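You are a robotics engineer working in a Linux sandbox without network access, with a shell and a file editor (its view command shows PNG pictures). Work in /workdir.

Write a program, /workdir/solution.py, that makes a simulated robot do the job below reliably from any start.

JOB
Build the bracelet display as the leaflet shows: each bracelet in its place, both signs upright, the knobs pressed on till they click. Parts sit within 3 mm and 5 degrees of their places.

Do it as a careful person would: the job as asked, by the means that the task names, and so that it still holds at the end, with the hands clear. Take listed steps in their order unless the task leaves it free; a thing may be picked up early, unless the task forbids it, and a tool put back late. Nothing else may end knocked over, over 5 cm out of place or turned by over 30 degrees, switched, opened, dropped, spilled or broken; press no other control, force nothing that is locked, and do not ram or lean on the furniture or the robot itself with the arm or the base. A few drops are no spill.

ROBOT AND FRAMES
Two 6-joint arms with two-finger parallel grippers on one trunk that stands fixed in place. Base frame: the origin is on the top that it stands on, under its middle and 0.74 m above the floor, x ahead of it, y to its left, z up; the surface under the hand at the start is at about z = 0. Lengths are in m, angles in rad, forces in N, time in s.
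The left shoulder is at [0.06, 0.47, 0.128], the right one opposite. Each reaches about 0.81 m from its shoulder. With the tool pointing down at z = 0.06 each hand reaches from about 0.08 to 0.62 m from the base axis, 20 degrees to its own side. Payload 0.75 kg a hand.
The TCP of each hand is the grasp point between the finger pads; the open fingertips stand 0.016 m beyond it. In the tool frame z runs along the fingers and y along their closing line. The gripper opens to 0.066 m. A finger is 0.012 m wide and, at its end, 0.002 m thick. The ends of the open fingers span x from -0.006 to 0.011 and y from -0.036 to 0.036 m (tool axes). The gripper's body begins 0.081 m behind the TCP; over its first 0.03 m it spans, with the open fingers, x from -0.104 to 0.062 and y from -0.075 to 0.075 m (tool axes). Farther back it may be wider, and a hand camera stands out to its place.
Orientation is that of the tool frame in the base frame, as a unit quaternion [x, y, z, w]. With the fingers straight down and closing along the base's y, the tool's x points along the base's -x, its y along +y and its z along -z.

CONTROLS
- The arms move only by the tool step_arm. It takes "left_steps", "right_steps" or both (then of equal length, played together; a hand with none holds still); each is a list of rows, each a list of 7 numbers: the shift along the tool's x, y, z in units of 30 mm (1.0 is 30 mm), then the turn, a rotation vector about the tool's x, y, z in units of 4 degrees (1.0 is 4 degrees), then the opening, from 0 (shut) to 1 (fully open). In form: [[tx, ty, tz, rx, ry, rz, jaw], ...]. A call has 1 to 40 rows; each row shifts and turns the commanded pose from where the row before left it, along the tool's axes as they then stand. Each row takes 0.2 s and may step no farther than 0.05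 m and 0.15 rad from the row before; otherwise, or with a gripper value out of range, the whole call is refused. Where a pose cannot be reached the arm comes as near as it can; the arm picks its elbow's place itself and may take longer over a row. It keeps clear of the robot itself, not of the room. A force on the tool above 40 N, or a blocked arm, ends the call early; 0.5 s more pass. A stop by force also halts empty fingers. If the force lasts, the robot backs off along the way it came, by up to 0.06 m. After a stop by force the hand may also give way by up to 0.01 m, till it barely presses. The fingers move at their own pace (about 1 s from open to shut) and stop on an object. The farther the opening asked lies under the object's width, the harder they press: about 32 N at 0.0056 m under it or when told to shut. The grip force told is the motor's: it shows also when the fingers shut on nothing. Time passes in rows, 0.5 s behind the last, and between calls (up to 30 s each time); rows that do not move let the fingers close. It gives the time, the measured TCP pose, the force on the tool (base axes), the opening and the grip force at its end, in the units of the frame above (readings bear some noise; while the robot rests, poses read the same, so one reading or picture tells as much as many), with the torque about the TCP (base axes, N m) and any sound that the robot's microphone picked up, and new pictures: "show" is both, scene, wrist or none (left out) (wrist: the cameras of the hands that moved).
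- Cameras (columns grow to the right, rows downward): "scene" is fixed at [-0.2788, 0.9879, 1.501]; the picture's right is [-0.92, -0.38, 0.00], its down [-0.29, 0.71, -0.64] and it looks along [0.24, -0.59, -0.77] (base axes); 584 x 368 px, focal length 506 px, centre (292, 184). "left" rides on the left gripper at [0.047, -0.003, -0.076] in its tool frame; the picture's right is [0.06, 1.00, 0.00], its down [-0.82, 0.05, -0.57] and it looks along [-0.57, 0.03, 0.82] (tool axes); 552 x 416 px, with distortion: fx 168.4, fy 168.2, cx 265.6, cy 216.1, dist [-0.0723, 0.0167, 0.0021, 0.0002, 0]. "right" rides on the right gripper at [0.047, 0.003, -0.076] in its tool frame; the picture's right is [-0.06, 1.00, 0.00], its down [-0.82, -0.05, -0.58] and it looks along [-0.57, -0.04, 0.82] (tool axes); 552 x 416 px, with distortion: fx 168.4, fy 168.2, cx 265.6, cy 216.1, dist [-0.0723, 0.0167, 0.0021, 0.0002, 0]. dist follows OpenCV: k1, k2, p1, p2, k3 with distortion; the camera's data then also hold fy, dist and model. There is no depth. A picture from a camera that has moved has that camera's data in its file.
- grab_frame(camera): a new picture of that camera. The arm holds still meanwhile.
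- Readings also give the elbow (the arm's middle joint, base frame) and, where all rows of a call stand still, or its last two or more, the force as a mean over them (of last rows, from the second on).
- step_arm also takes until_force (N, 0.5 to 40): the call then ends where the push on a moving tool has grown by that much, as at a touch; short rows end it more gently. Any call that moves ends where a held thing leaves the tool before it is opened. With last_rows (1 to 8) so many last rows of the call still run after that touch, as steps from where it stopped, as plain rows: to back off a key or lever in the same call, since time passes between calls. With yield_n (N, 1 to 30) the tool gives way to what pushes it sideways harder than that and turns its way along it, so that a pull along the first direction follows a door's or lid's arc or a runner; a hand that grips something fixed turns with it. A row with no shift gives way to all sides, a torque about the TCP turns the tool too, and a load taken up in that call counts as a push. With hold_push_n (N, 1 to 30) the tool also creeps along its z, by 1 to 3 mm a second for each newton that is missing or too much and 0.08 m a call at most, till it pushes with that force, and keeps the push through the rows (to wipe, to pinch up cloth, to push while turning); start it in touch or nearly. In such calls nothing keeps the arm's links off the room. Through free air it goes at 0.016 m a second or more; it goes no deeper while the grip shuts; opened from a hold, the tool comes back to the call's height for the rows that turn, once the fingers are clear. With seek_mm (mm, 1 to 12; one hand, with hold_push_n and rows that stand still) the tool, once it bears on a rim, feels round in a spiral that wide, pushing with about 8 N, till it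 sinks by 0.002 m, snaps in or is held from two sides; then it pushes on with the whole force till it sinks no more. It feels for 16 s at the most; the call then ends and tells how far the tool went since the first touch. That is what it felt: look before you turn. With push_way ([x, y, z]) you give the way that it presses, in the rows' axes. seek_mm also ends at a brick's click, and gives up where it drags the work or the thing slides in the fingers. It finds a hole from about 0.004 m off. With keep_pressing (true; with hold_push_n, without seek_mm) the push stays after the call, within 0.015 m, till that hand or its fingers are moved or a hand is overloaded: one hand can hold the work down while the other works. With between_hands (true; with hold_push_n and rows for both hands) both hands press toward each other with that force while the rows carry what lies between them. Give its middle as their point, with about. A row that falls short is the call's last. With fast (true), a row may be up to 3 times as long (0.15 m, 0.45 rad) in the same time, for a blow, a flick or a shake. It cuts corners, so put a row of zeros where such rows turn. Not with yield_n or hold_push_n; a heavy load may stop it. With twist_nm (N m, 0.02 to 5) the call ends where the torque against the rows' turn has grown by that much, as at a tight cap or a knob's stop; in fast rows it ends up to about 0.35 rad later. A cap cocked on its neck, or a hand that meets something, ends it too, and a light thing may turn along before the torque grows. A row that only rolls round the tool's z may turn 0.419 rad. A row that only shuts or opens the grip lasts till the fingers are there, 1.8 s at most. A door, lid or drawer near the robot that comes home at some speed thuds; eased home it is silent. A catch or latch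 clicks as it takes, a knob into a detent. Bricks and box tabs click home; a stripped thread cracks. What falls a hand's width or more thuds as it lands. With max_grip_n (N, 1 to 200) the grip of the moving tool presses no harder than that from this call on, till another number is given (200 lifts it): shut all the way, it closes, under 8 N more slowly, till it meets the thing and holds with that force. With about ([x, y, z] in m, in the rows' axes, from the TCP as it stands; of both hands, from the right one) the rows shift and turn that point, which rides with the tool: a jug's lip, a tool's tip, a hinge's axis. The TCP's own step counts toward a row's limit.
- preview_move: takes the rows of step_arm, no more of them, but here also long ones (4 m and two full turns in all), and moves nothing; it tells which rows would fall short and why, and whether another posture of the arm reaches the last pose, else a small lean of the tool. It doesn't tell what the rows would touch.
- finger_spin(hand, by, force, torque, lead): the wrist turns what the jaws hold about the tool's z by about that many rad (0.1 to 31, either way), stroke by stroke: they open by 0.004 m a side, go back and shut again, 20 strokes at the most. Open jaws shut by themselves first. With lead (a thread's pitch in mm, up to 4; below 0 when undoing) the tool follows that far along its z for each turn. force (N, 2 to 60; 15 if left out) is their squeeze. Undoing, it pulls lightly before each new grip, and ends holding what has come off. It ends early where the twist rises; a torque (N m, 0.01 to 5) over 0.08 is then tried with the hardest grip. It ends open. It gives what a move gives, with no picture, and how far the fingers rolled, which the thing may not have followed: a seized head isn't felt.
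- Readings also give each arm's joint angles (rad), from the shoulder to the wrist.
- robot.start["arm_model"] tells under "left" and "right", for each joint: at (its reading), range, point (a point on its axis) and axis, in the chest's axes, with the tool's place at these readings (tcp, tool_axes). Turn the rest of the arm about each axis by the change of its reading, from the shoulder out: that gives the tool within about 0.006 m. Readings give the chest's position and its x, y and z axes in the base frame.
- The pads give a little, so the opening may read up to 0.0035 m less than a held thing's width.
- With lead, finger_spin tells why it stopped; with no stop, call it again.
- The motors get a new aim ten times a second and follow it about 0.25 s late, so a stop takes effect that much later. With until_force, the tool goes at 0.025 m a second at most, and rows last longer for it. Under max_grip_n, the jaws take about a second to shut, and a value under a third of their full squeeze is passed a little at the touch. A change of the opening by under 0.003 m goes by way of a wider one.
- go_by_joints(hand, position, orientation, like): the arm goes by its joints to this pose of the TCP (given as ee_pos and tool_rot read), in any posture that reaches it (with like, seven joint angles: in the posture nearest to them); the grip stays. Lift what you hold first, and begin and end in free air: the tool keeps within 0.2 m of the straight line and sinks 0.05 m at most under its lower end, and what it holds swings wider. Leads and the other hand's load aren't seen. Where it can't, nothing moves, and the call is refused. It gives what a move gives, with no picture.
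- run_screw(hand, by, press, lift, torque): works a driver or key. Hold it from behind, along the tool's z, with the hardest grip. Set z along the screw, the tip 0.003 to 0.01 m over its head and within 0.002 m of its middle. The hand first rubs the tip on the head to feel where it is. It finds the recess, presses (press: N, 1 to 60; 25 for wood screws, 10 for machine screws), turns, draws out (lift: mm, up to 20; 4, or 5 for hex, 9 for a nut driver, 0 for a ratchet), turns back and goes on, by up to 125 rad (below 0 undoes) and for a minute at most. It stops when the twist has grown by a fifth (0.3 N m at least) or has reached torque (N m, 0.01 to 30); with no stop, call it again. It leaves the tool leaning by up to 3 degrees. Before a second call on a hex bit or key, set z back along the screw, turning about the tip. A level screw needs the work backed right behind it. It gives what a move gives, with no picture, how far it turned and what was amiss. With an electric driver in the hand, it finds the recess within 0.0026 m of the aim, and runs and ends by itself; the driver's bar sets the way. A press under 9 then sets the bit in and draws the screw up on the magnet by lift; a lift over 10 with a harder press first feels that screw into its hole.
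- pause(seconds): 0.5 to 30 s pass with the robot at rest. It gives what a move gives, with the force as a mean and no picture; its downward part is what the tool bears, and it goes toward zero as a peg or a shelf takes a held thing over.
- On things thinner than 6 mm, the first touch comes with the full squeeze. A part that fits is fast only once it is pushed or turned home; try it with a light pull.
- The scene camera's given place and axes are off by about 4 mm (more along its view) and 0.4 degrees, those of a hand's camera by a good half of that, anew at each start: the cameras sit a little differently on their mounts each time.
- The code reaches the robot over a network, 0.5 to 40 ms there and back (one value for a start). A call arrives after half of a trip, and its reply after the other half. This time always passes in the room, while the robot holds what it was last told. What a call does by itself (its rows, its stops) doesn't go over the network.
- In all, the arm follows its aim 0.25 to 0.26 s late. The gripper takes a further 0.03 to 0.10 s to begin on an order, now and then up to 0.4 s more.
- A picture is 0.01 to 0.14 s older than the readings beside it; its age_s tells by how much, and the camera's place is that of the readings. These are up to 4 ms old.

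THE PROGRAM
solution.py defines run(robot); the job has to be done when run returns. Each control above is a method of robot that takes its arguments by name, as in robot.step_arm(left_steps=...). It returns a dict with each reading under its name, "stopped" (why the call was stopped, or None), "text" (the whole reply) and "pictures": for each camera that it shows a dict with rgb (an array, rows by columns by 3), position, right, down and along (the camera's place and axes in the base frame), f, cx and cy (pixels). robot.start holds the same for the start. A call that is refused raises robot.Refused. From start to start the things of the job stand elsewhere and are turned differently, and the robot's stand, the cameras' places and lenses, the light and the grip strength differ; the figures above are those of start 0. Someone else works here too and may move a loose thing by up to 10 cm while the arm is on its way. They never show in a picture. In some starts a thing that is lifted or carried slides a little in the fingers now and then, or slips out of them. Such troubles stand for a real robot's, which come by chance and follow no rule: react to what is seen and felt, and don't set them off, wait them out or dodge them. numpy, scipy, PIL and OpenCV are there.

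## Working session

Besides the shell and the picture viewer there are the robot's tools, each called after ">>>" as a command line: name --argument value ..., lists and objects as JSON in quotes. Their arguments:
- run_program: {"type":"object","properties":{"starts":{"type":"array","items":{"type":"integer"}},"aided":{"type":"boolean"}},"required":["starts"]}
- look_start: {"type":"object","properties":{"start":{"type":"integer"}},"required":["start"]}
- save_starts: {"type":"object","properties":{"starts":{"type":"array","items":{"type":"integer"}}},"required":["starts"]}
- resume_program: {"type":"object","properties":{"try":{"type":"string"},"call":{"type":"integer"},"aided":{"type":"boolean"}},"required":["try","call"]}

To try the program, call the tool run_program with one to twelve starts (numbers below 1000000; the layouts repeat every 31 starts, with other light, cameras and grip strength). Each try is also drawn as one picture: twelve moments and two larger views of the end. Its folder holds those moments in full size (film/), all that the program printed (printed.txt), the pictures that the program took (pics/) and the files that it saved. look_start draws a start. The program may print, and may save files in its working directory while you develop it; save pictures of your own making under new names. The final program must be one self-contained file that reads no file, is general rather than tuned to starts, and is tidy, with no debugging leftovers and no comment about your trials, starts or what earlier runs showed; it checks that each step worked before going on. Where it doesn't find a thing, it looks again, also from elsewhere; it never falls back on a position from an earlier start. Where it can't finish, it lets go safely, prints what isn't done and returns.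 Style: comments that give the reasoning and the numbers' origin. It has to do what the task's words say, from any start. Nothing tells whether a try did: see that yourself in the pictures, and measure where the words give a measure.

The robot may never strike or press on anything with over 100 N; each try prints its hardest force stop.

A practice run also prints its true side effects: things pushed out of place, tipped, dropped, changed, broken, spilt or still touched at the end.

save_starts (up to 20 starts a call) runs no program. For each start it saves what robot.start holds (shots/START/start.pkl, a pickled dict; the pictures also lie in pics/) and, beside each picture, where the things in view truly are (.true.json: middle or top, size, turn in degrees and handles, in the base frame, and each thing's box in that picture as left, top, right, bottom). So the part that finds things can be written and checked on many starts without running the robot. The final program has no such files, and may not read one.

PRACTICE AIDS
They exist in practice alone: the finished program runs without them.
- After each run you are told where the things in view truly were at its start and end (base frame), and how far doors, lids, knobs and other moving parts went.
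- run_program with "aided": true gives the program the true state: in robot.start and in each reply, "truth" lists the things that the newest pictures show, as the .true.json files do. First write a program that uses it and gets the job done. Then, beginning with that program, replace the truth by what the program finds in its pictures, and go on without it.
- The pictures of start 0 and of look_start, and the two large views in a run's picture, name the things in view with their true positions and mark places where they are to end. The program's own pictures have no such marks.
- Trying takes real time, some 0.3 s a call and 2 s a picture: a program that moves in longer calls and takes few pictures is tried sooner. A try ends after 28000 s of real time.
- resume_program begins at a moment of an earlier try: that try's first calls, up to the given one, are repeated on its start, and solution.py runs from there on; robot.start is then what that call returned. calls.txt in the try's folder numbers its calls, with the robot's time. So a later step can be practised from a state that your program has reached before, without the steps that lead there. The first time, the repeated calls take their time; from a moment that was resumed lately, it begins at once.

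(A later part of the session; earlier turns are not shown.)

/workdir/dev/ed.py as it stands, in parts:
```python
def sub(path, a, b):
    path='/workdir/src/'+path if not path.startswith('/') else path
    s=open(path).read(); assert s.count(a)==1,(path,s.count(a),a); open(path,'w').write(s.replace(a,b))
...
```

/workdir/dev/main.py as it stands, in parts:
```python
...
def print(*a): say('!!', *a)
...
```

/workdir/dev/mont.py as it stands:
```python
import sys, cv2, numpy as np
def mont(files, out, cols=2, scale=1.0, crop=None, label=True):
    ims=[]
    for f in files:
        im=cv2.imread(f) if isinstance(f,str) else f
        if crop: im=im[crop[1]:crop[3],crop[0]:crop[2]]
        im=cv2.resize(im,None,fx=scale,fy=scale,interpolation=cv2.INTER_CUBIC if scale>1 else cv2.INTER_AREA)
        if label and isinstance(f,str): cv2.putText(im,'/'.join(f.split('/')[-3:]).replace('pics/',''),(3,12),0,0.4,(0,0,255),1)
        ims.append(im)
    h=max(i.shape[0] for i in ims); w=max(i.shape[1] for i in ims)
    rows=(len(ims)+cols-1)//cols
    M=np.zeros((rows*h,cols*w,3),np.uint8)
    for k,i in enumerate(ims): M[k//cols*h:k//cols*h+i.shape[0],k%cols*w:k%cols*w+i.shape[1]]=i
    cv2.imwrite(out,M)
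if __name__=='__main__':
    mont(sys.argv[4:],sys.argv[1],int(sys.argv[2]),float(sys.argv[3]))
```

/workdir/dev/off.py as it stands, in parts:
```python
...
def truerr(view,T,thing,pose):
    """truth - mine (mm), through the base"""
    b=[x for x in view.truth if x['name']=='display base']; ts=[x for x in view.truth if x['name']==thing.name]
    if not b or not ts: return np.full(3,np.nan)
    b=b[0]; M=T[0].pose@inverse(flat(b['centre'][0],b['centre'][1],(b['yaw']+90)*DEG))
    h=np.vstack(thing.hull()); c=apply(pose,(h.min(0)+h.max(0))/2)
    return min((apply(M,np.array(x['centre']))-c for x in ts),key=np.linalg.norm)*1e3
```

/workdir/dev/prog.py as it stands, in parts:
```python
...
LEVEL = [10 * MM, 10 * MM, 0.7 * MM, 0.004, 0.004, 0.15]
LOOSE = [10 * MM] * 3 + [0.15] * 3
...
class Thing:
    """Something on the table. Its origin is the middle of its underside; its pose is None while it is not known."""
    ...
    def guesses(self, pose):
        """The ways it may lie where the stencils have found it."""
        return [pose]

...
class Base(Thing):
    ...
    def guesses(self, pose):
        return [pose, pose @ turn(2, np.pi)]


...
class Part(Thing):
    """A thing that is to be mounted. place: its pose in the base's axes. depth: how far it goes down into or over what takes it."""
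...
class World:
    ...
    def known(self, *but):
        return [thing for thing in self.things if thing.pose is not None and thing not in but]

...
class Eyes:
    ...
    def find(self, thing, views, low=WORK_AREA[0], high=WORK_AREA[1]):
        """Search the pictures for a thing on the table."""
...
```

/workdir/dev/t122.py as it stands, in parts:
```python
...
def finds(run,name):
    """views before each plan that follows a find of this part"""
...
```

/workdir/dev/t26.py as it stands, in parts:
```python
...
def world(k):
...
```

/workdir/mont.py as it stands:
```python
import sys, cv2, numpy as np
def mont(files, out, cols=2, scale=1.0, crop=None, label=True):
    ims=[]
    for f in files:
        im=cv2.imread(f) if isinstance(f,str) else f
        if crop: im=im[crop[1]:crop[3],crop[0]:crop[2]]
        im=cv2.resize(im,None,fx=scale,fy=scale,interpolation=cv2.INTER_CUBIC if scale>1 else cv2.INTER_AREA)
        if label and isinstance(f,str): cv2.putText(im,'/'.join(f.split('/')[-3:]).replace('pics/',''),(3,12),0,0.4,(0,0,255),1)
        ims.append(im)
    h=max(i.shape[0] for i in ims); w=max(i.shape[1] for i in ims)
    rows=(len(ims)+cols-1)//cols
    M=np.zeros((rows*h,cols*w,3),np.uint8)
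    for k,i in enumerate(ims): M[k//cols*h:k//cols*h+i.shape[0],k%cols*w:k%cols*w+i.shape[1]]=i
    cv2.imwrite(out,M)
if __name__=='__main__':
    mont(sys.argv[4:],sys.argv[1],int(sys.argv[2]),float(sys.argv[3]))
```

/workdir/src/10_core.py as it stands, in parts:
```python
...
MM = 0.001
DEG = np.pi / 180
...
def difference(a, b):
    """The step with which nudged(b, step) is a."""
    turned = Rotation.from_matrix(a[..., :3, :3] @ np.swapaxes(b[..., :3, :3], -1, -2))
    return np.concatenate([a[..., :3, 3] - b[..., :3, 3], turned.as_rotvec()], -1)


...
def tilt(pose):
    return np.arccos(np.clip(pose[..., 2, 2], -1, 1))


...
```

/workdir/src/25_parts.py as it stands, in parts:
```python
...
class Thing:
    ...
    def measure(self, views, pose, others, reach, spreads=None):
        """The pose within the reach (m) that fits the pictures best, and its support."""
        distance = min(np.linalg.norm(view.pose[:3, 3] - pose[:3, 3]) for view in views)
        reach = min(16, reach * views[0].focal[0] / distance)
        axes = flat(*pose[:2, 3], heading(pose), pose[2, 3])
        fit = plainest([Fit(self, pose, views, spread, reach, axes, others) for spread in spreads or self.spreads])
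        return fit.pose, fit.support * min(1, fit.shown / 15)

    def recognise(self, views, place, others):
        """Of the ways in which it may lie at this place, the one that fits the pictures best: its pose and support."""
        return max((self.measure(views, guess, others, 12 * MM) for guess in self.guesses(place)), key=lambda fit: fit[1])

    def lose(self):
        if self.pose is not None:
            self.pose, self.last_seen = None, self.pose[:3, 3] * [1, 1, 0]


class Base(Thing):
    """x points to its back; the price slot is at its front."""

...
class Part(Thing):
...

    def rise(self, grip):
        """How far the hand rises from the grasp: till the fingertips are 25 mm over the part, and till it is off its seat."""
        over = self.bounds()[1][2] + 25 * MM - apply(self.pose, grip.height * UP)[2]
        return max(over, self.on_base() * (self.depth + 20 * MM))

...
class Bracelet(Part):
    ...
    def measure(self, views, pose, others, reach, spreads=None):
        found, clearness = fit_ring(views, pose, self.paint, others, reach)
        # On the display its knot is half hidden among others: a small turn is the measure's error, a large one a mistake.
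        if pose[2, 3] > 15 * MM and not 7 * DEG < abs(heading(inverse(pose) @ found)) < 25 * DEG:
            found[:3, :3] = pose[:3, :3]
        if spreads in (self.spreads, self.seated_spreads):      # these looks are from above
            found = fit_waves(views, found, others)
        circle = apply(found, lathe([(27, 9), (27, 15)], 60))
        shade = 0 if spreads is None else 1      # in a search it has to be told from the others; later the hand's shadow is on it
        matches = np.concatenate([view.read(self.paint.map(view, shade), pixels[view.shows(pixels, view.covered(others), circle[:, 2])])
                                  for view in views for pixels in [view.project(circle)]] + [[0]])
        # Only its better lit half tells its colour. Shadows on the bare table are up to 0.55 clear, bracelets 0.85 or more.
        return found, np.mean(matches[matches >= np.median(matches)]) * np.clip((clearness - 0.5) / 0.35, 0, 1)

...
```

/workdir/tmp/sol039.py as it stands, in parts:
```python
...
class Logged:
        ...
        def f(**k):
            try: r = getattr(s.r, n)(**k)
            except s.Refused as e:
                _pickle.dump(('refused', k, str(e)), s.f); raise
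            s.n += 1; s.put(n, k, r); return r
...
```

```bash
cd /workdir && cat src/22_ringfit.py; sed -n 1,272p src/20_pictures.py
```

```text
# The mean outline of a braid (mm); it is as if it began a little under the table.
RING = hoop([(23, 2.6), (23, 12.6), (25, 16.6), (28.6, 16.6), (30.7, 12.6), (30.7, 2.6), (28.6, -1.4), (25, -1.4)])
KNOT_ANGLES = np.arange(0, 360, 1.0) * DEG
# Every braid has 14 waves, with the knot in the middle of one. This is the light and shade of a wave (%) in pictures from above:
# the rows go across the cord, inwards, and the columns along it.
WAVE = np.array([[11, -14, -44, 9, 24, 19, 3, -7], [4, -26, -47, 3, 19, 23, 18, 6], [3, -25, -33, 1, 13, 12, 15, 14],
                 [9, -18, -21, 6, 13, -4, 2, 13], [13, -2, 1, 16, 12, -23, -23, 5], [15, 16, 23, 23, 6, -36, -41, -4],
                 [19, 26, 28, 17, -5, -39, -44, -2], [21, 25, 20, 4, -6, -28, -37, 1], [15, 15, 7, -4, 1, -11, -25, 1]])


def fit_ring(views, pose, paint, others, reach):
    """Centre a bracelet in the plane of this pose and turn its x to the knot, if that shows. Gives the pose, and how clear it is.

    A braid has no clean outline, and the white and grey ones differ from the table mostly by their texture. So the look
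    of ring and background is learnt on the spot, and the silhouette is moved to where the pixels look most like ring.
    On the display, its roll and each bracelet under it are backgrounds of their own.
    """
    cell = 0.6 * MM
    half = int((0.046 + reach) / cell)
    plane = grid([-half, -half], [half + 1, half + 1], 1) * cell + 9 * MM * UP
    radius = np.hypot(plane[..., 0], plane[..., 1])
    stack = [other for other in others if np.linalg.norm((other.pose - pose)[:2, 3]) < 20 * MM]

    def blur(image, size):
        return cv2.GaussianBlur(image, (0, 0), size * MM / cell)

    hidden = [view.covered(others) for view in views]
    for reach in (reach, reach / 2, 2 * MM):
        steps = int(reach / cell)
        places, knots, clearness = 0, 0, []
        for view, covered in zip(views, hidden):
            pixels = view.project(apply(pose, plane))
            shown = view.shows(pixels, covered, pose[2, 3] + 18 * MM)
            colour = blur(view.colour(sample(view.rgb, pixels)), 0.4)
            texture = np.log(blur(np.abs(blur(colour[..., 0], 0.3) - blur(colour[..., 0], 1.45)), 1.3) + 0.008)
            looks = np.dstack([colour, texture])
            ring = sample(view.mask(RING, pose).astype(np.float32), pixels)
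            near = blur(ring, 1.5)
            inside, outside = shown & (near > 0.7), shown & (near < 0.1) & (radius < 0.048)
            foreign = [shown & (other.paint.match(colour) > 0.2) if isinstance(other, Bracelet) else
                       (sample(view.mask(other.hull(), other.pose), pixels) > 0) & (near < 0.3) & (radius < 0.03) for other in stack]
            rest = ~np.any(foreign + [~shown], 0)
            inside &= rest & (paint.rough | (paint.match(colour) > 0.3))
            backgrounds = [likelihood(looks, among) for among in foreign + [outside & rest] if among.sum() > 100]
            if min(inside.sum(), (outside & rest).sum()) < 300:
                continue
            odds = blur(likelihood(looks, inside) - np.max(backgrounds, 0), 0.5)
            evidence = np.float32(np.tanh(odds / 2) * shown)
            places = places + cv2.matchTemplate(evidence, ring[steps:-steps, steps:-steps], cv2.TM_CCORR)
            beyond = evidence * (near < 0.3)
            knots = knots + cv2.filter2D(beyond, -1, np.float32(radius < 5.5 * MM)[half - 10:half + 11, half - 10:half + 11])
            clearness.append((evidence[inside].mean() - evidence[outside].mean()) / 2)
        if not clearness:
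            return pose, 0.0
        places = cv2.resize(places, None, fx=3, fy=3, interpolation=cv2.INTER_CUBIC)
        row, column = (np.array(np.unravel_index(places.argmax(), places.shape)) - 1) / 3 - steps
        pose = pose @ shift(column * cell, row * cell)
    circle = [half + column, half + row] + 33 * MM / cell * np.c_[np.cos(KNOT_ANGLES), np.sin(KNOT_ANGLES)]
    knots = sample(knots, circle[None])[0] * (cell / MM) ** 2 / len(clearness)
    angle = KNOT_ANGLES[knots.argmax()]
    lead = knots.max() - knots[np.abs(wrap(KNOT_ANGLES - angle)) > 20 * DEG].max()      # mm² more than anywhere else
    weights = np.maximum(knots - knots.max() + 15, 0) * (np.abs(wrap(KNOT_ANGLES - angle)) < 12 * DEG)
    angle += weights @ wrap(KNOT_ANGLES - angle) / weights.sum()
    return pose @ turn(2, angle * (lead > 12)), np.mean(clearness)


def likelihood(looks, among):
    """Log density of each pixel's looks under a heavy-tailed bell that is fitted to the chosen pixels."""
    chosen = looks[among]
    spread = np.cov(chosen.T) + np.diag([0.05, 0.006, 0.008, 0.1]) ** 2
    gaps = looks - chosen.mean(0)
    return -0.5 * np.log(np.linalg.det(spread)) - 6 * np.log1p(((gaps @ np.linalg.inv(spread)) * gaps).sum(-1) / 8)


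class Cord:
    """Points on a bracelet, at these angles round it and round the ellipse that fills RING's section."""

    def __init__(self, around, section):
        around, section = (a.ravel() * DEG for a in np.meshgrid(around, section))
        outwards = np.c_[np.cos(around), np.sin(around), 0 * around]
        across, up = np.cos(section)[:, None], np.sin(section)[:, None] * UP
        self.points, self.normals = (outwards * (27 + 3.5 * across) + 7.6 * UP + 8 * up) * MM, unit(2 * outwards * across + up)

    def in_sight(self, view, pose, others, facing=0.5):
        points, eye = apply(pose, self.points), apply(inverse(pose), view.pose[:3, 3])
        return (((self.normals * unit(eye - self.points)).sum(1) > facing)
                & view.shows(view.project(points), view.covered(others), points[:, 2]))


def fit_waves(views, pose, others):
    """Set a bracelet's pose right by its waves, within 2.5 mm and half a wave. They tell its turn to half a degree, where the
    knot may be 4 degrees out. From above they correlate by 0.65 or more; if they don't show, the pose stays."""
    cord = Cord(np.arange(4, 108) * 360 / 112, np.arange(30, 151, 15))      # all but the knot's wave
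    shown = [cord.in_sight(view, pose, others, 0.35).reshape(-1, 8).all(1) for view in views]
    if np.sum(shown) < 25:
        return pose
    pattern = unit(np.concatenate([np.repeat(WAVE, 13, 0)[waves] for waves in shown]).ravel())
    sights = [(view, cv2.GaussianBlur(view.colour(view.rgb)[..., 0], (0, 0), 0.6), cord.points[np.repeat(waves, 8)])
              for view, waves in zip(views, shown) if waves.any()]
    found = pose
    for step in (1, 0.25):
        x, y, yaw = (a.ravel() * step for a in np.meshgrid(np.arange(-2, 3) * MM, np.arange(-2, 3) * MM, np.arange(-4, 5) * 2.7 * DEG))
        poses = found @ flat(x, y, yaw)
        waves = np.hstack([sample(bright, view.project(apply(poses, points))) for view, bright, points in sights]).reshape(-1, 8)
        scores = unit((waves - waves.mean(1, keepdims=True)).reshape(len(poses), -1)) @ pattern
        found = poses[scores.argmax()]
    return found if scores.max() > 0.55 else pose


class Braid:
    """The pattern of a bracelet in the fingers. Its outline can't tell a slide towards the camera from one across; this can."""

    CORD = Cord(np.arange(0, 360, 2.5), np.arange(-45, 226, 18))

    def __init__(self, view, held, others):
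        self.first, self.held, self.shown = view, held, self.CORD.in_sight(view, view.tool @ held, others)

    def follow(self, view, others):
        """The pose, slid and swivelled between the pads, in which the pattern shows best; and its correlation."""
        held, points = self.held, self.CORD.points[self.shown & self.CORD.in_sight(view, view.tool @ self.held, others)]
        if len(points) < 50:
            return held, 0.0

        def read(view, helds):
            """The fine light and shade at the points, for each pose in the tool's axes."""
            bright = view.colour(view.rgb)[..., 0]
            fine = cv2.GaussianBlur(bright, (0, 0), 0.8) - cv2.GaussianBlur(bright, (0, 0), 3)
            values = sample(fine, view.project(apply(view.tool @ helds, points)))
            return unit(values - values.mean(1, keepdims=True))

        pattern = read(self.first, held[None])[0]
        for step, count in ((1.5, 8), (0.5, 3)):      # mm
            x, z = (a.ravel() * step for a in np.meshgrid(*[np.arange(-count, count + 1)] * 2))
            best = []
            for swivel in np.arange(-2, 3) * 3 * step:
                helds = shift(x * MM, 0, z * MM) @ shift(*TIP) @ turn(1, swivel * DEG) @ shift(*-TIP) @ held
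                scores = read(view, helds) @ pattern - 0.002 * (np.hypot(x, z) + abs(swivel))
                best.append((scores.max(), helds[scores.argmax()]))
            score, held = max(best, key=lambda item: item[0])
        return held, score


# ------------------------------------------------------------------ pictures

WORK_AREA = np.array([[-0.08, -0.60], [0.68, 0.40]])      # the part of the table that the hands can reach


def grid(low, high, cell):
    """Points (rows: y, columns: x) that cover a rectangle of the table."""
    x, y = np.meshgrid(np.arange(low[0], high[0], cell), np.arange(low[1], high[1], cell))
    return np.stack([x, y, 0 * x], -1)


def sample(image, pixels, way=cv2.INTER_LINEAR):
    pixels = pixels.astype(np.float32)
    return cv2.remap(image, pixels[..., 0], pixels[..., 1], way, borderMode=cv2.BORDER_REPLICATE)


class Paint:
    """Ranges of brightness, redness and yellowness (see View.colour); several ranges are alternatives."""

    SOFTNESS = np.float32([0.2, 0.05, 0.06])

    def __init__(self, *ranges, rough=False, fringe=0.2):
        """fringe: by so many pixels its edges may all seem to lie inside or outside of the true ones."""
        self.ranges, self.rough, self.fringe = np.float32(ranges), rough, fringe

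    def match(self, colour, shade=0):
        best = 0
        for low, high in self.ranges.transpose(0, 2, 1):
            beyond = (colour - np.clip(colour, low - np.float32([shade, 0, 0]), high)) / self.SOFTNESS
            best = np.maximum(best, np.exp(-0.5 * (beyond ** 2).sum(-1)))
        return best

    def map(self, view, shade=0):
        """How well each pixel matches, if it may be darker by so much. Braided cord is rough: its brightness varies by 4 %
        or more, the table's by 1 %."""
        colour = view.colour(view.rgb)
        if not self.rough:
            return self.match(colour, shade)
        smooth = cv2.GaussianBlur(colour, (0, 0), 1.5)
        roughness = cv2.GaussianBlur(np.abs(colour - smooth)[..., 0], (0, 0), 1.2)
        return self.match(smooth, shade) * np.clip(roughness / 0.02 - 0.75, 0, 1)


class View:
    """A hand camera's picture, with its lens and its camera's pose (x right, y down, z along the view)."""

    TONES = np.float32([[1 / 3, 1, 0.5], [1 / 3, -1, 0.5], [1 / 3, 0, -1]])      # brightness, redness and yellowness from RGB

    def __init__(self, picture, arm):
        self.rgb = np.asarray(picture["rgb"])
        self.focal = np.array([picture["f"], picture["fy"]])
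        self.centre = np.array([picture["cx"], picture["cy"]])
        self.dist = np.array(picture["dist"], float)
        self.arm, self.joints, self.opening = arm, arm.joints.copy(), arm.opening
        self.update()
        # Most of the work area is bare table: its colour, out of the shadows, tells exposure and colour cast.
        pixels = self.project(grid(*WORK_AREA, 0.015).reshape(-1, 3))
        seen = self.read(self.rgb, pixels[self.shows(pixels)]).astype(np.float32)
        seen = seen[np.argsort(seen.sum(1))][len(seen) // 2:len(seen) * 9 // 10]
        self.white = np.median(seen, axis=0) if len(seen) else np.float32([200, 200, 200])

    def update(self):
        """Take the camera's pose from the arm's calibration, and mask the fingers."""
        self.tool = self.arm.tool(self.joints)
        self.pose = self.tool @ self.arm.mount
        self.hidden = 255 * cv2.dilate(self.mask(fingers(self.opening), self.tool), np.ones((5, 5), np.uint8))
        self.hidden[-30:] = 255      # the palm may show along the lower border
        self.covers = {}
        return self

    def colour(self, rgb):
        """Brightness, redness and yellowness: logarithms of the ratios to the table, whose colour is thus (0, 0, 0)."""
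        logs = np.log(np.maximum(rgb, 0) / self.white + np.float32(0.05)) - np.float32(0.05)
        return logs @ self.TONES

    def project(self, points):
        p = (points - self.pose[:3, 3]) @ self.pose[:3, :3]
        # Points far outside the picture, or behind the camera, are held at three focal lengths.
        z = np.maximum(p[..., 2], np.hypot(p[..., 0], p[..., 1]) / 3 + 1e-9)
        x, y = p[..., 0] / z, p[..., 1] / z
        r2 = x * x + y * y
        k1, k2, p1, p2, k3 = self.dist
        a = 1 + r2 * (k1 + r2 * (k2 + r2 * k3))
        return np.stack([x * a + 2 * p1 * x * y + p2 * (r2 + 2 * x * x),
                         y * a + 2 * p2 * x * y + p1 * (r2 + 2 * y * y)], -1) * self.focal + self.centre

    def read(self, image, pixels):
        height, width = self.rgb.shape[:2]
        at = np.clip(np.rint(pixels).astype(int), 0, [width - 1, height - 1])
        return image[at[..., 1], at[..., 0]]

    def shows(self, pixels, hidden=None, heights=0.0):
        """Whether what lies at these pixels, at these heights, is in sight (see covered)."""
        height, width = self.rgb.shape[:2]
        inside = ((pixels >= 3) & (pixels <= [width - 4, height - 4])).all(-1)
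        return inside & (self.read(self.hidden if hidden is None else hidden, pixels) <= np.clip(heights / MM + 1.5, 0, 254))

    def rims(self, pieces, pose, spacing):
        """For each piece, points round its silhouette, so many pixels apart, and the rim's direction there."""
        eye = apply(inverse(pose), self.pose[:3, 3])
        for piece in pieces:
            rays = unit(piece - eye)
            x, y, z = ahead = unit(rays.sum(0))
            across = np.array([[-z, 0, x], [x * y, -x * x - z * z, y * z]])
            plane = np.float32(rays @ across.T / np.maximum(rays @ ahead, 1e-3)[:, None])
            corners = cv2.convexHull(plane, returnPoints=False)[:, 0]
            if cv2.contourArea(plane[corners], oriented=True) < 0:
                corners = corners[::-1]
            corners = np.append(corners, corners[0])
            arc = np.cumsum(np.append(0, np.linalg.norm(np.diff(rays[corners], axis=0), axis=1) + 1e-9))
            count = max(8, int(arc[-1] * self.focal[0] / spacing))
            at = (np.arange(count) + 0.5) * arc[-1] / count
            edge = np.searchsorted(arc, at) - 1
            along = np.diff(piece[corners], axis=0)[edge]
            points = piece[corners[edge]] + along * ((at - arc[edge]) / np.diff(arc)[edge])[:, None]
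            yield apply(pose, points), unit(along) @ pose[:3, :3].T

    def polygons(self, rims):
        """The rims in the picture, in eighths of a pixel; of those behind the camera, nothing."""
        points = np.vstack(rims)
        ends = np.cumsum([len(rim) for rim in rims])[:-1]
        ahead = (points - self.pose[:3, 3]) @ self.pose[:3, 2] > 0
        pixels = np.rint(self.project(points) * 8).astype(np.int32)
        return [polygon for polygon, shown in zip(np.split(pixels, ends), np.split(ahead, ends)) if shown.any()]

    def filled(self, polygons, values=itertools.repeat(1)):
        mask = np.zeros(self.rgb.shape[:2], np.uint8)
        for polygon, value in zip(polygons, values):
            cv2.fillPoly(mask, [polygon], value, shift=3)
        return mask

    def mask(self, pieces, pose):
        return self.filled(self.polygons([points for points, _ in self.rims(pieces, pose, 1.5)]))

    def covered(self, others):
        """For each pixel, below what height (mm) the fingers or these things may hide what is there: the camera looks down."""
        for thing in others:
            if self.covers.get(thing, [None])[0] is not thing.pose:
                tops = [int(min(apply(thing.pose, piece)[:, 2].max() / MM, 255)) for piece in thing.hull()]
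                rims = [points for points, _ in self.rims(thing.hull(), thing.pose, 2)]
                self.covers[thing] = thing.pose, [(polygon, top) for rim, top in zip(rims, tops) for polygon in self.polygons([rim])]
        covers = sorted((cover for thing in others for cover in self.covers[thing][1]), key=lambda cover: cover[1])
        heights = self.filled([polygon for polygon, _ in covers], [top for _, top in covers])
        return np.maximum(self.hidden, cv2.dilate(heights, np.ones((5, 5), np.uint8)))

    def normals(self, points, along):
        pixels = self.project(points)
        return pixels, unit(self.project(points + 1e-4 * along) - pixels)[:, ::-1] * [1, -1]

    def outline(self, pieces, pose, hidden):
        """Points 3 pixels apart on the outline of all pieces together: in space, in the picture, and the outward normals."""
        rims, along = zip(*self.rims(pieces, pose, 1))
        points = np.vstack(rims)[::3]
        pixels, normals = self.normals(points, np.vstack(along)[::3])
        keep = self.shows(pixels, hidden, points[:, 2])
        if len(pieces) > 1:
            keep &= self.read(self.filled(self.polygons(rims)), pixels + 1.8 * normals) == 0
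        return points[keep], pixels[keep], normals[keep]

    def edges(self, pixels, normals, reach, paint):
        """Along each normal, the best edge within the reach (pixels) with the paint on its inner side; and how good it is, 0 to 1.

        Next to a thing its shadow may be as dark as it is. But a shadow has no hue and fades slowly; so hue counts threefold, and
        of the change over 2 pixels (the blur's width), only what it has beyond the change before and behind.
        """
        steps = np.arange(-reach - 3, reach + 3.1, 0.5)
        values = sample(self.rgb.astype(np.float32), pixels[:, None] + steps[:, None] * normals[:, None], cv2.INTER_CUBIC)
        tones = values / self.white @ (self.TONES * np.float32([1, 3, 3]))
        change = tones[:, 4:] - tones[:, :-4]
        slope = np.linalg.norm(change[:, 3:-3], axis=2)
        peak = (slope[:, 1:-1] >= slope[:, 2:]) & (slope[:, 1:-1] > slope[:, :-2])
        contrast = np.linalg.norm(change[:, 4:-4] - (change[:, :-8] + change[:, 8:]) / 2, axis=2) / (tones[:, 6:-6, 0] + 0.2)
        match = paint.match(self.colour(values))
        merit = peak * contrast / (contrast + 0.1) * (0.15 + 0.85 * match[:, 2:-10]) * (1 - 0.6 * match[:, 10:-2])
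        steps = steps[6:-6]
        best = np.argmax(merit * (1 - 0.4 * np.abs(steps) / reach), axis=1)
        rows = np.arange(len(pixels))
        before, at, after = (slope[rows, best + k] for k in range(3))
        offset = steps[best] + np.clip(0.25 * (before - after) / np.minimum(before - 2 * at + after, -1e-6), -0.5, 0.5)
        return pixels + offset[:, None] * normals, merit[rows, best]


class Fit:
    """Moves a thing until its outline lies on the edges in the pictures.

    spread: how far it may shift along and turn about the axes of frame (standard deviations). reach: how far off it may be at
    first, in pixels. others: things that may hide it. riders: those of them that stand on it, and whose outlines count too.
    """

    def __init__(self, thing, pose, views, spread, reach, frame=None, others=(), riders=()):
        self.first, self.frame = pose, shift(*pose[:3, 3]) if frame is None else frame
        self.faces = [(view, view.covered([other for other in others if other is not owner]),
                       [apply(place, piece) for piece in pieces], paint)
                      for owner, place in [(thing, np.eye(4))] + [(rider, rider.place) for rider in riders]
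                      for pieces, paint in owner.faces for view in views]
        self.step, self.prior = np.zeros(7), np.diag(np.array([*spread, thing.paint.fringe]) ** -2)
        self.pose, self.information, self.shown, self.support = pose, self.prior, 0, 0.0
        while reach > 3:
            self.improve(int(reach))
            reach *= 0.6
        self.improve(3)
        self.improve(2)

    def at(self, step):
        return self.frame @ nudged(np.eye(4), step) @ inverse(self.frame) @ self.first

    def improve(self, reach):
        rows = []
        around = [self.at(self.step[:6] + 1e-5 * e) @ inverse(self.pose) for e in np.eye(6)]
        for view, hidden, pieces, paint in self.faces:
            points, pixels, normals = view.outline(pieces, self.pose, hidden)
            if len(points):
                found, merit = view.edges(pixels + self.step[6] * normals, normals, reach, paint)
                slopes = ((view.project(apply(np.array(around), points)) - pixels) * normals).sum(-1).T / 1e-5
                rows.append(np.c_[slopes, np.ones(len(points)), ((found - pixels) * normals).sum(1) - self.step[6],
                                  merit * view.shows(found, hidden, points[:, 2])])
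        if not rows:
            return
        rows = np.vstack(rows)
        slopes, gaps, trust = rows[:, :7], rows[:, 7], np.clip(rows[:, 8] / 0.4, 0, 1) ** 2
        change = np.zeros(7)
        for scale in np.geomspace(reach / 2, max(0.4, reach / 6), 8):      # far points count less and less
            weights = trust / (1 + ((gaps - slopes @ change) / scale) ** 2) / (1.2 * scale) ** 2
            self.information = slopes.T @ (weights[:, None] * slopes) + self.prior
            change = np.linalg.solve(self.information, slopes.T @ (weights * gaps) - self.prior @ self.step)
        self.step = self.step + change
        self.pose = self.at(self.step[:6])
        self.shown = len(rows)
        self.support = np.mean((np.abs(gaps - slopes @ change) < 1) * np.sqrt(trust))      # the share of the outline that is borne out

    def doubt(self):
        """The covariance of the pose."""
        return np.linalg.inv(self.information)[:6, :6]


def search(views, paint, stencils, yaws, low, high, others=(), count=3, level=0):
    """The best places on the table, or at this level over it, for a pattern of paint, as (score, pose) pairs.

    stencils: (height, inside, outside); the last two tell of x and y (mm) whether the paint should be there, or should not.
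    """
    margin, cell = (0.15, 5 * MM) if len(yaws) > 1 else (0.051, 3 * MM)      # the small things are the round ones
    points = grid(np.subtract(low, margin), np.add(high, margin), cell) + level * UP
    matches = [paint.map(view) for view in views]
    hidden = [view.covered(others) for view in views]
    layers = []
    for height, _, _ in stencils:
        total, weight = np.zeros((2, *points.shape[:2]), np.float32)
        for view, match, covered in zip(views, matches, hidden):
            pixels = view.project(points + height * MM * UP)
            nearness = view.shows(pixels, covered, level + height * MM) * np.linalg.norm(points - view.pose[:3, 3], axis=-1) ** -6
            total += sample(match, pixels) * nearness
            weight += nearness
        layers.append((total / (weight + 1e-6), np.float32(weight > 0)))
    half = int(margin / cell)
    around = grid([-half, -half], [half + 1, half + 1], 1) * cell / MM
    scores = np.zeros((len(yaws), *points.shape[:2]), np.float32)
    for score, yaw in zip(scores, yaws):
        x, y, _ = np.moveaxis(apply(turn(2, -yaw), around), -1, 0)
        for (_, inside, outside), (layer, seen) in zip(stencils, layers):
            for sign, kernel in ((1, np.float32(inside(x, y))), (-1, np.float32(outside(x, y)))):
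                if kernel.any():      # what is out of sight counts for nothing, but two thirds in sight are enough
                    shown = np.maximum(cv2.filter2D(seen, -1, kernel), 0.65 * kernel.sum())
                    score += sign * cv2.filter2D(layer, -1, kernel) / shown / len(stencils)
    best = np.where(((points[..., :2] >= low) & (points[..., :2] <= high)).all(-1), scores.max(0), -1)
    places = []
    for _ in range(count):
        at = np.unravel_index(best.argmax(), best.shape)
        places.append((float(best[at]), flat(*points[at][:2], yaws[scores[:, at[0], at[1]].argmax()], level)))
        best[np.linalg.norm(points - points[at], axis=-1) < 0.02] = -1
    return places
```

```bash
cd /workdir/dev && cat > /tmp/e.py <<'EOF'
from ed import *
sub('25_parts.py', '''    def rise(self, grip):
''', '''    def recognise(self, views, place, others):
        """If it has been dropped, it may lean on the base or on another part. From above that hardly shows, but the overlap does."""
        pose, support = super().recognise(views, place, others)
        if self.taken_from is not None and support > 0.5:
            propped = self.propped(pose, others)
            if np.linalg.norm(difference(propped, pose)[3:]) > 5 * DEG:
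                return self.measure(views, propped, others, 8 * MM)
        return pose, support

    def rise(self, grip):
''')
sub('25_parts.py', "if pose[2, 3] > 15 * MM and not 7 * DEG", "if spreads is self.seated_spreads and not 7 * DEG")
EOF
cp /tmp/e.py e_tmp.py && python3 e_tmp.py && cd .. && python3 build.py && awk 'length>136{print FILENAME": "FNR": "length}' src/*.py; grep -n "DROP\|^!!" runs/044_start230/out.txt | head -30; cat dev/conf.py
```

```text
1:!! find leaflet False
21:!! DROP display roll 2 14 [448.5 -311.1 178.8]
22:!! display roll: injected drop
23:!! find display roll [455.4 -388.3 2.0] T[-1.4 -1.3 -2.0]
66:!! DROP pink bracelet 7 15 [420.7 -50.5 186.9]
67:!! pink bracelet: injected drop
68:!! find pink bracelet [451.7 -117.9 0.0] T[-4.8 1.2 16.7]y175t30
72:!! pink bracelet: it isn't in the fingers
73:!! find pink bracelet [452.1 -115.2 0.0] T[-4.2 -4.6 16.7]y177t29
77:!! pink bracelet: it isn't in the fingers
78:!! find pink bracelet [455.3 -114.9 0.0] T[-4.4 -3.8 15.7]y172t27
82:!! pink bracelet: it isn't where it was
83:!! find pink bracelet [455.3 -114.9 0.0] T[-4.4 -3.8 15.7]y172t27
87:!! pink bracelet: it isn't where it was
88:!! find pink bracelet [455.3 -114.9 0.0] T[-4.4 -3.8 15.7]y172t27
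92:!! pink bracelet: it isn't where it was
93:!! find pink bracelet [455.1 -114.9 0.0] T[-4.2 -3.8 15.7]y172t27
97:!! pink bracelet: it isn't where it was
98:!! find pink bracelet [455.1 -114.7 0.0] T[-4.2 -4.0 15.7]y172t27
102:!! pink bracelet: it isn't where it was
103:!! find pink bracelet [455.1 -114.7 0.0] T[-4.2 -4.0 15.7]y172t27
107:!! pink bracelet: it isn't where it was
108:!! find pink bracelet [455.5 -115.1 0.0] T[-4.6 -3.6 15.7]y172t27
112:!! pink bracelet: it isn't where it was
113:!! find pink bracelet [454.7 -114.9 0.0] T[-3.8 -3.8 15.7]y172t27
117:!! pink bracelet: it isn't where it was
118:!! find pink bracelet [455.3 -114.9 0.0] T[-4.4 -3.8 15.7]y172t27
122:!! pink bracelet: it isn't where it was
123:!! find pink bracelet [455.1 -114.7 0.0] T[-4.2 -4.0 15.7]y172t27
127:!! pink bracelet: it isn't where it was
STOP = 11
DROP = [1,4,8,9,10]
```

```bash
cd /workdir/dev && timeout 500 python3 t122.py 2>&1 | cut -c1-220
```

```text
230 true t 30 | level 1.00/0.98 [-0.17  0.07  1.12] | propped t25 1.00/0.98 [0.5  0.19 0.65] 0.01s
230 true t 29 | level 1.00/0.98 [-0.82 -1.3   1.68] | propped t18 1.00/0.97 [ 0.89 -0.84  0.52] 0.01s
230 true t 27 | level 1.00/0.98 [-0.35 -1.16  1.51] | propped t32 1.00/0.97 [-0.96 -0.79  2.5 ] 0.01s
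230 true t 27 | level 1.00/0.98 [-0.36 -1.28  1.48] | propped t33 1.00/0.97 [-0.94 -0.74  2.48] 0.01s
240 true t 28 | level 1.00/0.97 [ 0.   -1.23  2.22] | propped t36 1.00/0.93 [ 0.01 -1.18  2.8 ] 0.01s
240 true t 27 | level 1.00/0.97 [-0.03 -1.29  1.63] | propped t32 1.00/0.97 [-0.21 -1.32  2.26] 0.01s
240 true t 26 | level 1.00/0.98 [ 0.62 -1.83  1.6 ] | propped t32 1.00/0.97 [ 0.43 -1.89  2.24] 0.01s
240 true t 22 | level 1.00/0.98 [ 0.01 -1.62 -0.51] | propped t21 1.00/0.99 [ 0.21 -1.39  0.09] 0.01s
242 true t 160 | level 0.95/0.83 [-2.12  2.72  9.92] | propped t0 0.95/0.83 [-2.02  2.9   9.92] 0.01s
232 true t 0 | level 1.00/0.99 [-0.18  0.57 -1.28] | propped t0 1.00/0.99 [-0.45  0.6  -1.28] 0.01s
246 true t 180 | level 1.00/0.99 [ 0.57  0.69 -0.36] | propped t0 1.00/0.99 [ 0.28  0.71 -0.36] 0.01s
236 not found
236 not found
236 not found
236 true t 113 | level 0.98/0.00 [ 0.43 -1.78 -2.12] | propped t107 0.84/0.00 [ 0.28 -1.53 -2.61] 0.01s
248 true t 90 | level 0.95/0.00 [-0.12 -0.2  -0.91] | propped t90 0.93/0.00 [-0.07 -0.25 -0.95] 0.01s
```

```bash
cd /workdir && grep -v "^ settle" runs/044_start236/out.txt | sed -n 14,70p | cut -c1-170
```

```text
CHECKPOINT 1 call 78 t 120.8 cpu 7
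display c78 r g0 y30 l24 $0.0 
 look#9 0.99 [0.9 -1.1 0.3][-0.2 -0.1 -5.2] T[-0.4 -2.5 -1.2]
 last#10 1.00 [-0.0 -0.4 -0.1][-0.0 0.0 0.1]
 held#11 0.90 w34.7 [0.9 0.0 -0.7][-0.2 1.3 -0.1]
 held#12 0.91  [0.0 -0.1 -0.1][0.0 0.0 -0.1]
!! DROP display roll 4 5 [386.6 -135.1 127.8]
!! display roll: injected drop
display c101 r g0 y0 l24 $0.0 
 base#13 0.96/0.97 [0.2 0.7 -0.3]
 look#14 0.18 [-0.1 0.6 -0.0][-0.0 -0.0 -0.0] T[81.0 18.4 -45.5]t113
!! display roll: it isn't where it was
!! find display roll False
!! find display roll False
!! find display roll [421.5 -95.3 18.4] T[2.5 -7.1 6.8]t113
display c130 r g1 y180 l-90 $6.4 relay[67.1 -279.0] t90
 look#15 0.51 [2.1 -20.2 0.9][0.0 -0.0 18.7] T[-0.0 -2.7 5.8]t113
display c137 r g1 y195 l-90 $6.1 relay[119.0 -292.9] t90
 look#16 0.46 [-0.2 3.3 0.7][0.0 -0.0 -2.8] T[-0.1 -3.5 5.1]t113
!! display roll: it isn't where it was
!! find display roll [422.0 -105.0 19.6] T[1.2 -4.6 5.4]t113
display c151 r g1 y195 l-90 $6.1 relay[119.0 -292.9] t90
 look#17 0.47 [0.6 -7.0 1.3][0.0 -0.0 6.3] T[0.6 -3.0 4.1]t113
!! display roll: it isn't where it was
!! find display roll [422.1 -104.8 19.5] T[1.1 -4.6 5.6]t113
display c165 r g1 y195 l-90 $6.1 relay[119.0 -292.9] t90
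 look#18 0.44 [1.0 -7.3 0.9][0.0 -0.0 6.9] T[0.2 -3.1 4.7]t113
!! display roll: it isn't where it was
!! find display roll [421.9 -108.7 19.8] T[1.2 -4.0 5.2]t113
display c179 r g1 y195 l-90 $6.1 relay[119.0 -292.9] t90
 look#19 0.41 [1.0 -3.6 0.6][-0.0 0.0 3.5] T[0.4 -3.4 4.6]t113
!! display roll: it isn't where it was
!! find display roll False
!! find display roll False
!! find display roll [494.8 -98.5 18.3] T[13.5 18.8 6.9]t113
display c200 r g1 y345 l65 $1.1 relay[100.0 -260.0] t0
 look#20 0.23 [0.7 0.2 -0.1][-0.0 0.0 -11.9] T[18.5 10.3 6.9]t113
!! display roll: it isn't where it was
!! find display roll False
!! find display roll False
!! find display roll [422.2 -94.1 18.3] T[1.9 -8.3 6.8]t113
display c232 r g1 y180 l-90 $6.4 relay[67.1 -279.0] t90
 look#21 0.52 [1.8 -21.5 1.1][-0.0 -0.0 18.7] T[-0.4 -2.6 5.6]t113
display c239 r g1 y195 l-90 $6.1 relay[119.0 -292.9] t90
 look#22 0.46 [-0.5 3.5 0.6][0.0 -0.0 -3.2] T[-0.2 -3.4 5.0]t113
!! display roll: it isn't where it was
!! find display roll [422.0 -107.3 19.7] T[1.1 -4.3 5.2]t113
display c253 r g1 y195 l-90 $6.1 relay[119.0 -292.9] t90
 look#23 0.43 [1.1 -5.2 0.8][0.0 -0.0 4.6] T[0.2 -3.1 4.4]t113
!! display roll: it isn't where it was
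!! find display roll [421.7 -108.8 19.7] T[1.5 -4.5 5.3]t113
display c267 r g1 y195 l-90 $6.1 relay[119.0 -292.9] t90
 look#24 0.43 [1.8 -3.3 0.4][-0.0 0.0 2.6] T[-0.1 -3.4 4.9]t113
!! display roll: it isn't where it was
!! find display roll False
!! find display roll [423.4 -109.7 18.7] T[-0.2 -4.1 6.3]t113
display c283 r g1 y195 l-90 $6.1 relay[119.0 -292.9] t90
```

```bash
cd /workdir/dev && cat off.py | head -80; cat > t123.py <<'EOF'
from t122 import *
job,part,F=finds('/workdir/runs/044_start236','display roll'); part.taken_from=part.pose; T=job.world.things
def variant(mode):
    def rec(self,views,place,others):
        pose,support=Thing.recognise(self,views,place,others)
        if mode==0: return pose,support
        if mode in (1,2):
            p=self.propped(pose,others)
            if np.linalg.norm(difference(p,pose)[3:])>5*DEG: return self.measure(views,p,others,8*MM,None if mode==1 else [LEVEL,LOOSE])
            return pose,support
        if mode==3:
            return max((self.measure(views,self.propped(g,others),others,12*MM) for g in self.guesses(place)),key=lambda f:f[1])
        if mode==4:
            return max((self.measure(views,self.propped(g,others),others,12*MM,[LEVEL,LOOSE]) for g in self.guesses(place)),key=lambda f:f[1])
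    return rec
for k,V in enumerate(F[:10]):
    tr=[x for v in V for x in v.truth if x['name']==part.name]; tr=max(tr,key=lambda x:x['tilt']); c=np.array(tr['centre'][:2]); row=[]
    for mode in range(5):
        Part.recognise=variant(mode); part.pose=None
        if not job.find(part,V,c-.1,c+.1): row.append('--'); continue
        s=part.measure(V,part.pose,job.world.known(part),3*MM)[1]
        row.append('t%.0f %.2f %.0f'%(tilt(part.pose)/DEG,s,np.linalg.norm(truerr(V[0],T,part,part.pose))))
    print(k,tr['tilt'],' | '.join(row))
EOF
timeout 550 python3 t123.py 2>&1 | cut -c1-200
```

```text
import sys,pickle,json,glob,time; sys.path.insert(0,'/workdir/dev'); sys.path.insert(0,'/workdir')
from prog import *
from mont import mont
np.set_printoptions(linewidth=200,suppress=True,precision=2)
class Fake:
    def __init__(s,start): s.start=start
def load(run):
    f=open(run+'/log.pkl','rb'); out=[]
    try:
        while True: out.append(pickle.load(f))
    except Exception: pass
    if isinstance(out[0],list): out=[e[:3] for e in out[0]]
    return out
def pic(p):
    return p if p['rgb'].ndim==3 else dict(p,rgb=cv2.imdecode(p['rgb'],1))
def draw(v,items,scale=2,crop=None):
    im=cv2.resize(v.rgb[...,::-1].copy(),None,fx=scale,fy=scale,interpolation=cv2.INTER_CUBIC); allp=[]
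    for faces,pose in items:
        for pieces,paint in faces:
            P,px,n=v.outline(pieces,pose,v.hidden); allp.append(px)
            for p in px: cv2.circle(im,tuple(np.rint(((p+.5)*scale-.5)*16).astype(int)),12,(0,255,0),-1,cv2.LINE_AA,4)
    if crop:
        allp=np.vstack(allp); c=(allp.min(0)+allp.max(0))/2 if len(allp) else np.array([276,150])
        im=cv2.getRectSubPix(im,(int(crop[0]*scale),int(crop[1]*scale)),tuple(map(float,c*scale)))
    return im
def replay(run):
    """views of an e2 run with calibration redone; cached"""
    import os
    log=load(run); rb=Fake(log[0][2]); arms={s:Arm(rb,s) for s in('right','left')}; C=Calibration(list(arms.values())); V=[]; truth={}
    for e in log:
        if e[0]=='note':
            if e[1]=='view': V[-1].tag=e[2]['tag']
            continue
        n,k,r=e; t=r.get('truth',[]) if isinstance(r,dict) else []; t=t['things'] if isinstance(t,dict) else t
        for x in t: truth[(x['name'],round(x['centre'][0],2),round(x['centre'][1],2))]=x
        if 'right_joint angles' in r:
            for A in arms.values(): A.take(r)
        for side,p in r['pictures'].items():
            if side!='scene':
                A=arms[side]; V.append(View(pic(p),A)); V[-1].tag='start'
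    truth=list(truth.values()); b=[t for t in truth if t['name']=='display base'][0]
    if os.path.exists(run+'/cal.pkl'): cal=pickle.load(open(run+'/cal.pkl','rb'))
    else:
        for v in V[:2]: C.see_fingers(v)
        for v in V:
            if v.tag=='base' or (v.tag=='survey' and not any(s[0] is v.arm and s[1] is not None for s in C.evidence)):
                v.update()
                if v.tag=='survey':
                    sc,pose=search([v],WALNUT,Base.stencils,np.arange(0,180,6)*DEG,(.15,-.3),(.55,.15),(),1)[0]
                    f=max([Fit(Base.faces,pose@turn(2,a),[v],[.03]*3+[.1]*3,16) for a in(0,np.pi)],key=lambda f:f.support)
                    if not C.places: C.places.append(np.r_[f.pose[:2,3],heading(f.pose)])
                else: f=Fit(Base.faces,C.base(),[v],[.02]*3+[.06]*3,16)
                if f.support>.6: C.see_base(v,f)
        cal=(C.places,{s:(a.offsets,a.mount) for s,a in arms.items()}); pickle.dump(cal,open(run+'/cal.pkl','wb'))
    for s,a in arms.items(): a.offsets,a.mount=cal[1][s]
    for v in V: v.update()
    return V,truth,flat(*cal[0][-1])
RUNS=['runs/010_start7']+sorted(r for r in glob.glob('runs/011_*') if not r.endswith('12'))
def tpose(t,z=None):
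    return flat(t['centre'][0],t['centre'][1],t['yaw']*DEG,t['foot_top_z'][0] if z is None else z)
def target(v,truth):
    ts=[t for t in truth if t['name']==v.tag]
    return min(ts,key=lambda t:np.linalg.norm(v.project(np.array(t['centre']))-[265,110]))
def crop(v,p,w,h,scale):
    c=v.project(np.array(p)); im=cv2.getRectSubPix(v.rgb[...,::-1].copy(),(w,h),tuple(map(float,c)))
    return cv2.resize(im,None,fx=scale,fy=scale,interpolation=cv2.INTER_CUBIC)
def mine(T,B):
    """truth -> my frame through the base; returns function(t,z)->pose"""
    b=[t for t in T if t['name']=='display base'][0]; M=B@inverse(flat(b['centre'][0],b['centre'][1],(b['yaw']+90)*DEG))
    return lambda t,z=None: M@tpose(t,z)
def rectify(v,pose,u,w,cell):
    """picture on the plane z=0 of pose; columns x in u, rows y in w (mm)"""
    g=grid((u[0]*MM,w[0]*MM),(u[1]*MM,w[1]*MM),cell*MM); px=v.project(apply(pose,g))
    im=sample(v.rgb[...,::-1].copy(),px,cv2.INTER_CUBIC); im[~v.shows(px)]=(255,0,255); return im
def ck(run,n=0):
    import prog
    u=pickle.Unpickler(open('%s/ck%02d.pkl'%(run,n),'rb')); u.persistent_load=lambda k:getattr(prog,{'_c':'Knob'}.get(k,k)); return u.load()
def allviews(run,job):
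    """every hand picture of the run, with the job's calibration"""
    V=[]
0 113 -- | t90 0.43 42 | t90 0.43 42 | -- | --
1 113 -- | t111 0.98 3 | t111 0.98 3 | t108 0.92 3 | t111 0.98 3
2 113 -- | t111 0.98 3 | t111 0.98 3 | t112 0.96 3 | t112 0.96 3
3 113 -- | t111 0.97 3 | t111 0.97 3 | t112 0.96 3 | t112 0.96 3
4 113 t90 0.58 7 | t107 0.79 2 | t107 0.79 2 | t90 0.59 7 | t90 0.59 7
5 113 -- | -- | -- | -- | t62 0.48 70
6 113 t90 0.55 7 | t111 0.97 3 | t111 0.97 3 | t108 0.92 3 | t111 0.97 3
7 113 -- | t111 0.99 3 | t111 0.99 3 | t112 0.97 3 | t112 0.97 3
8 113 t90 0.51 9 | t111 0.99 3 | t111 0.99 3 | t112 0.95 2 | t112 0.95 2
9 113 -- | t111 0.98 3 | t111 0.98 3 | t108 0.91 3 | t111 0.99 3
```

```bash
cd /workdir/dev && cat > e_tmp.py <<'EOF'
from ed import *
sub('25_parts.py', "if self.taken_from is not None and support > 0.5:", "if self.taken_from is not None:")
EOF
python3 e_tmp.py && cd .. && DROP='[1,2,3,4]' ./mk.sh 5
```

```text
(no output)
```

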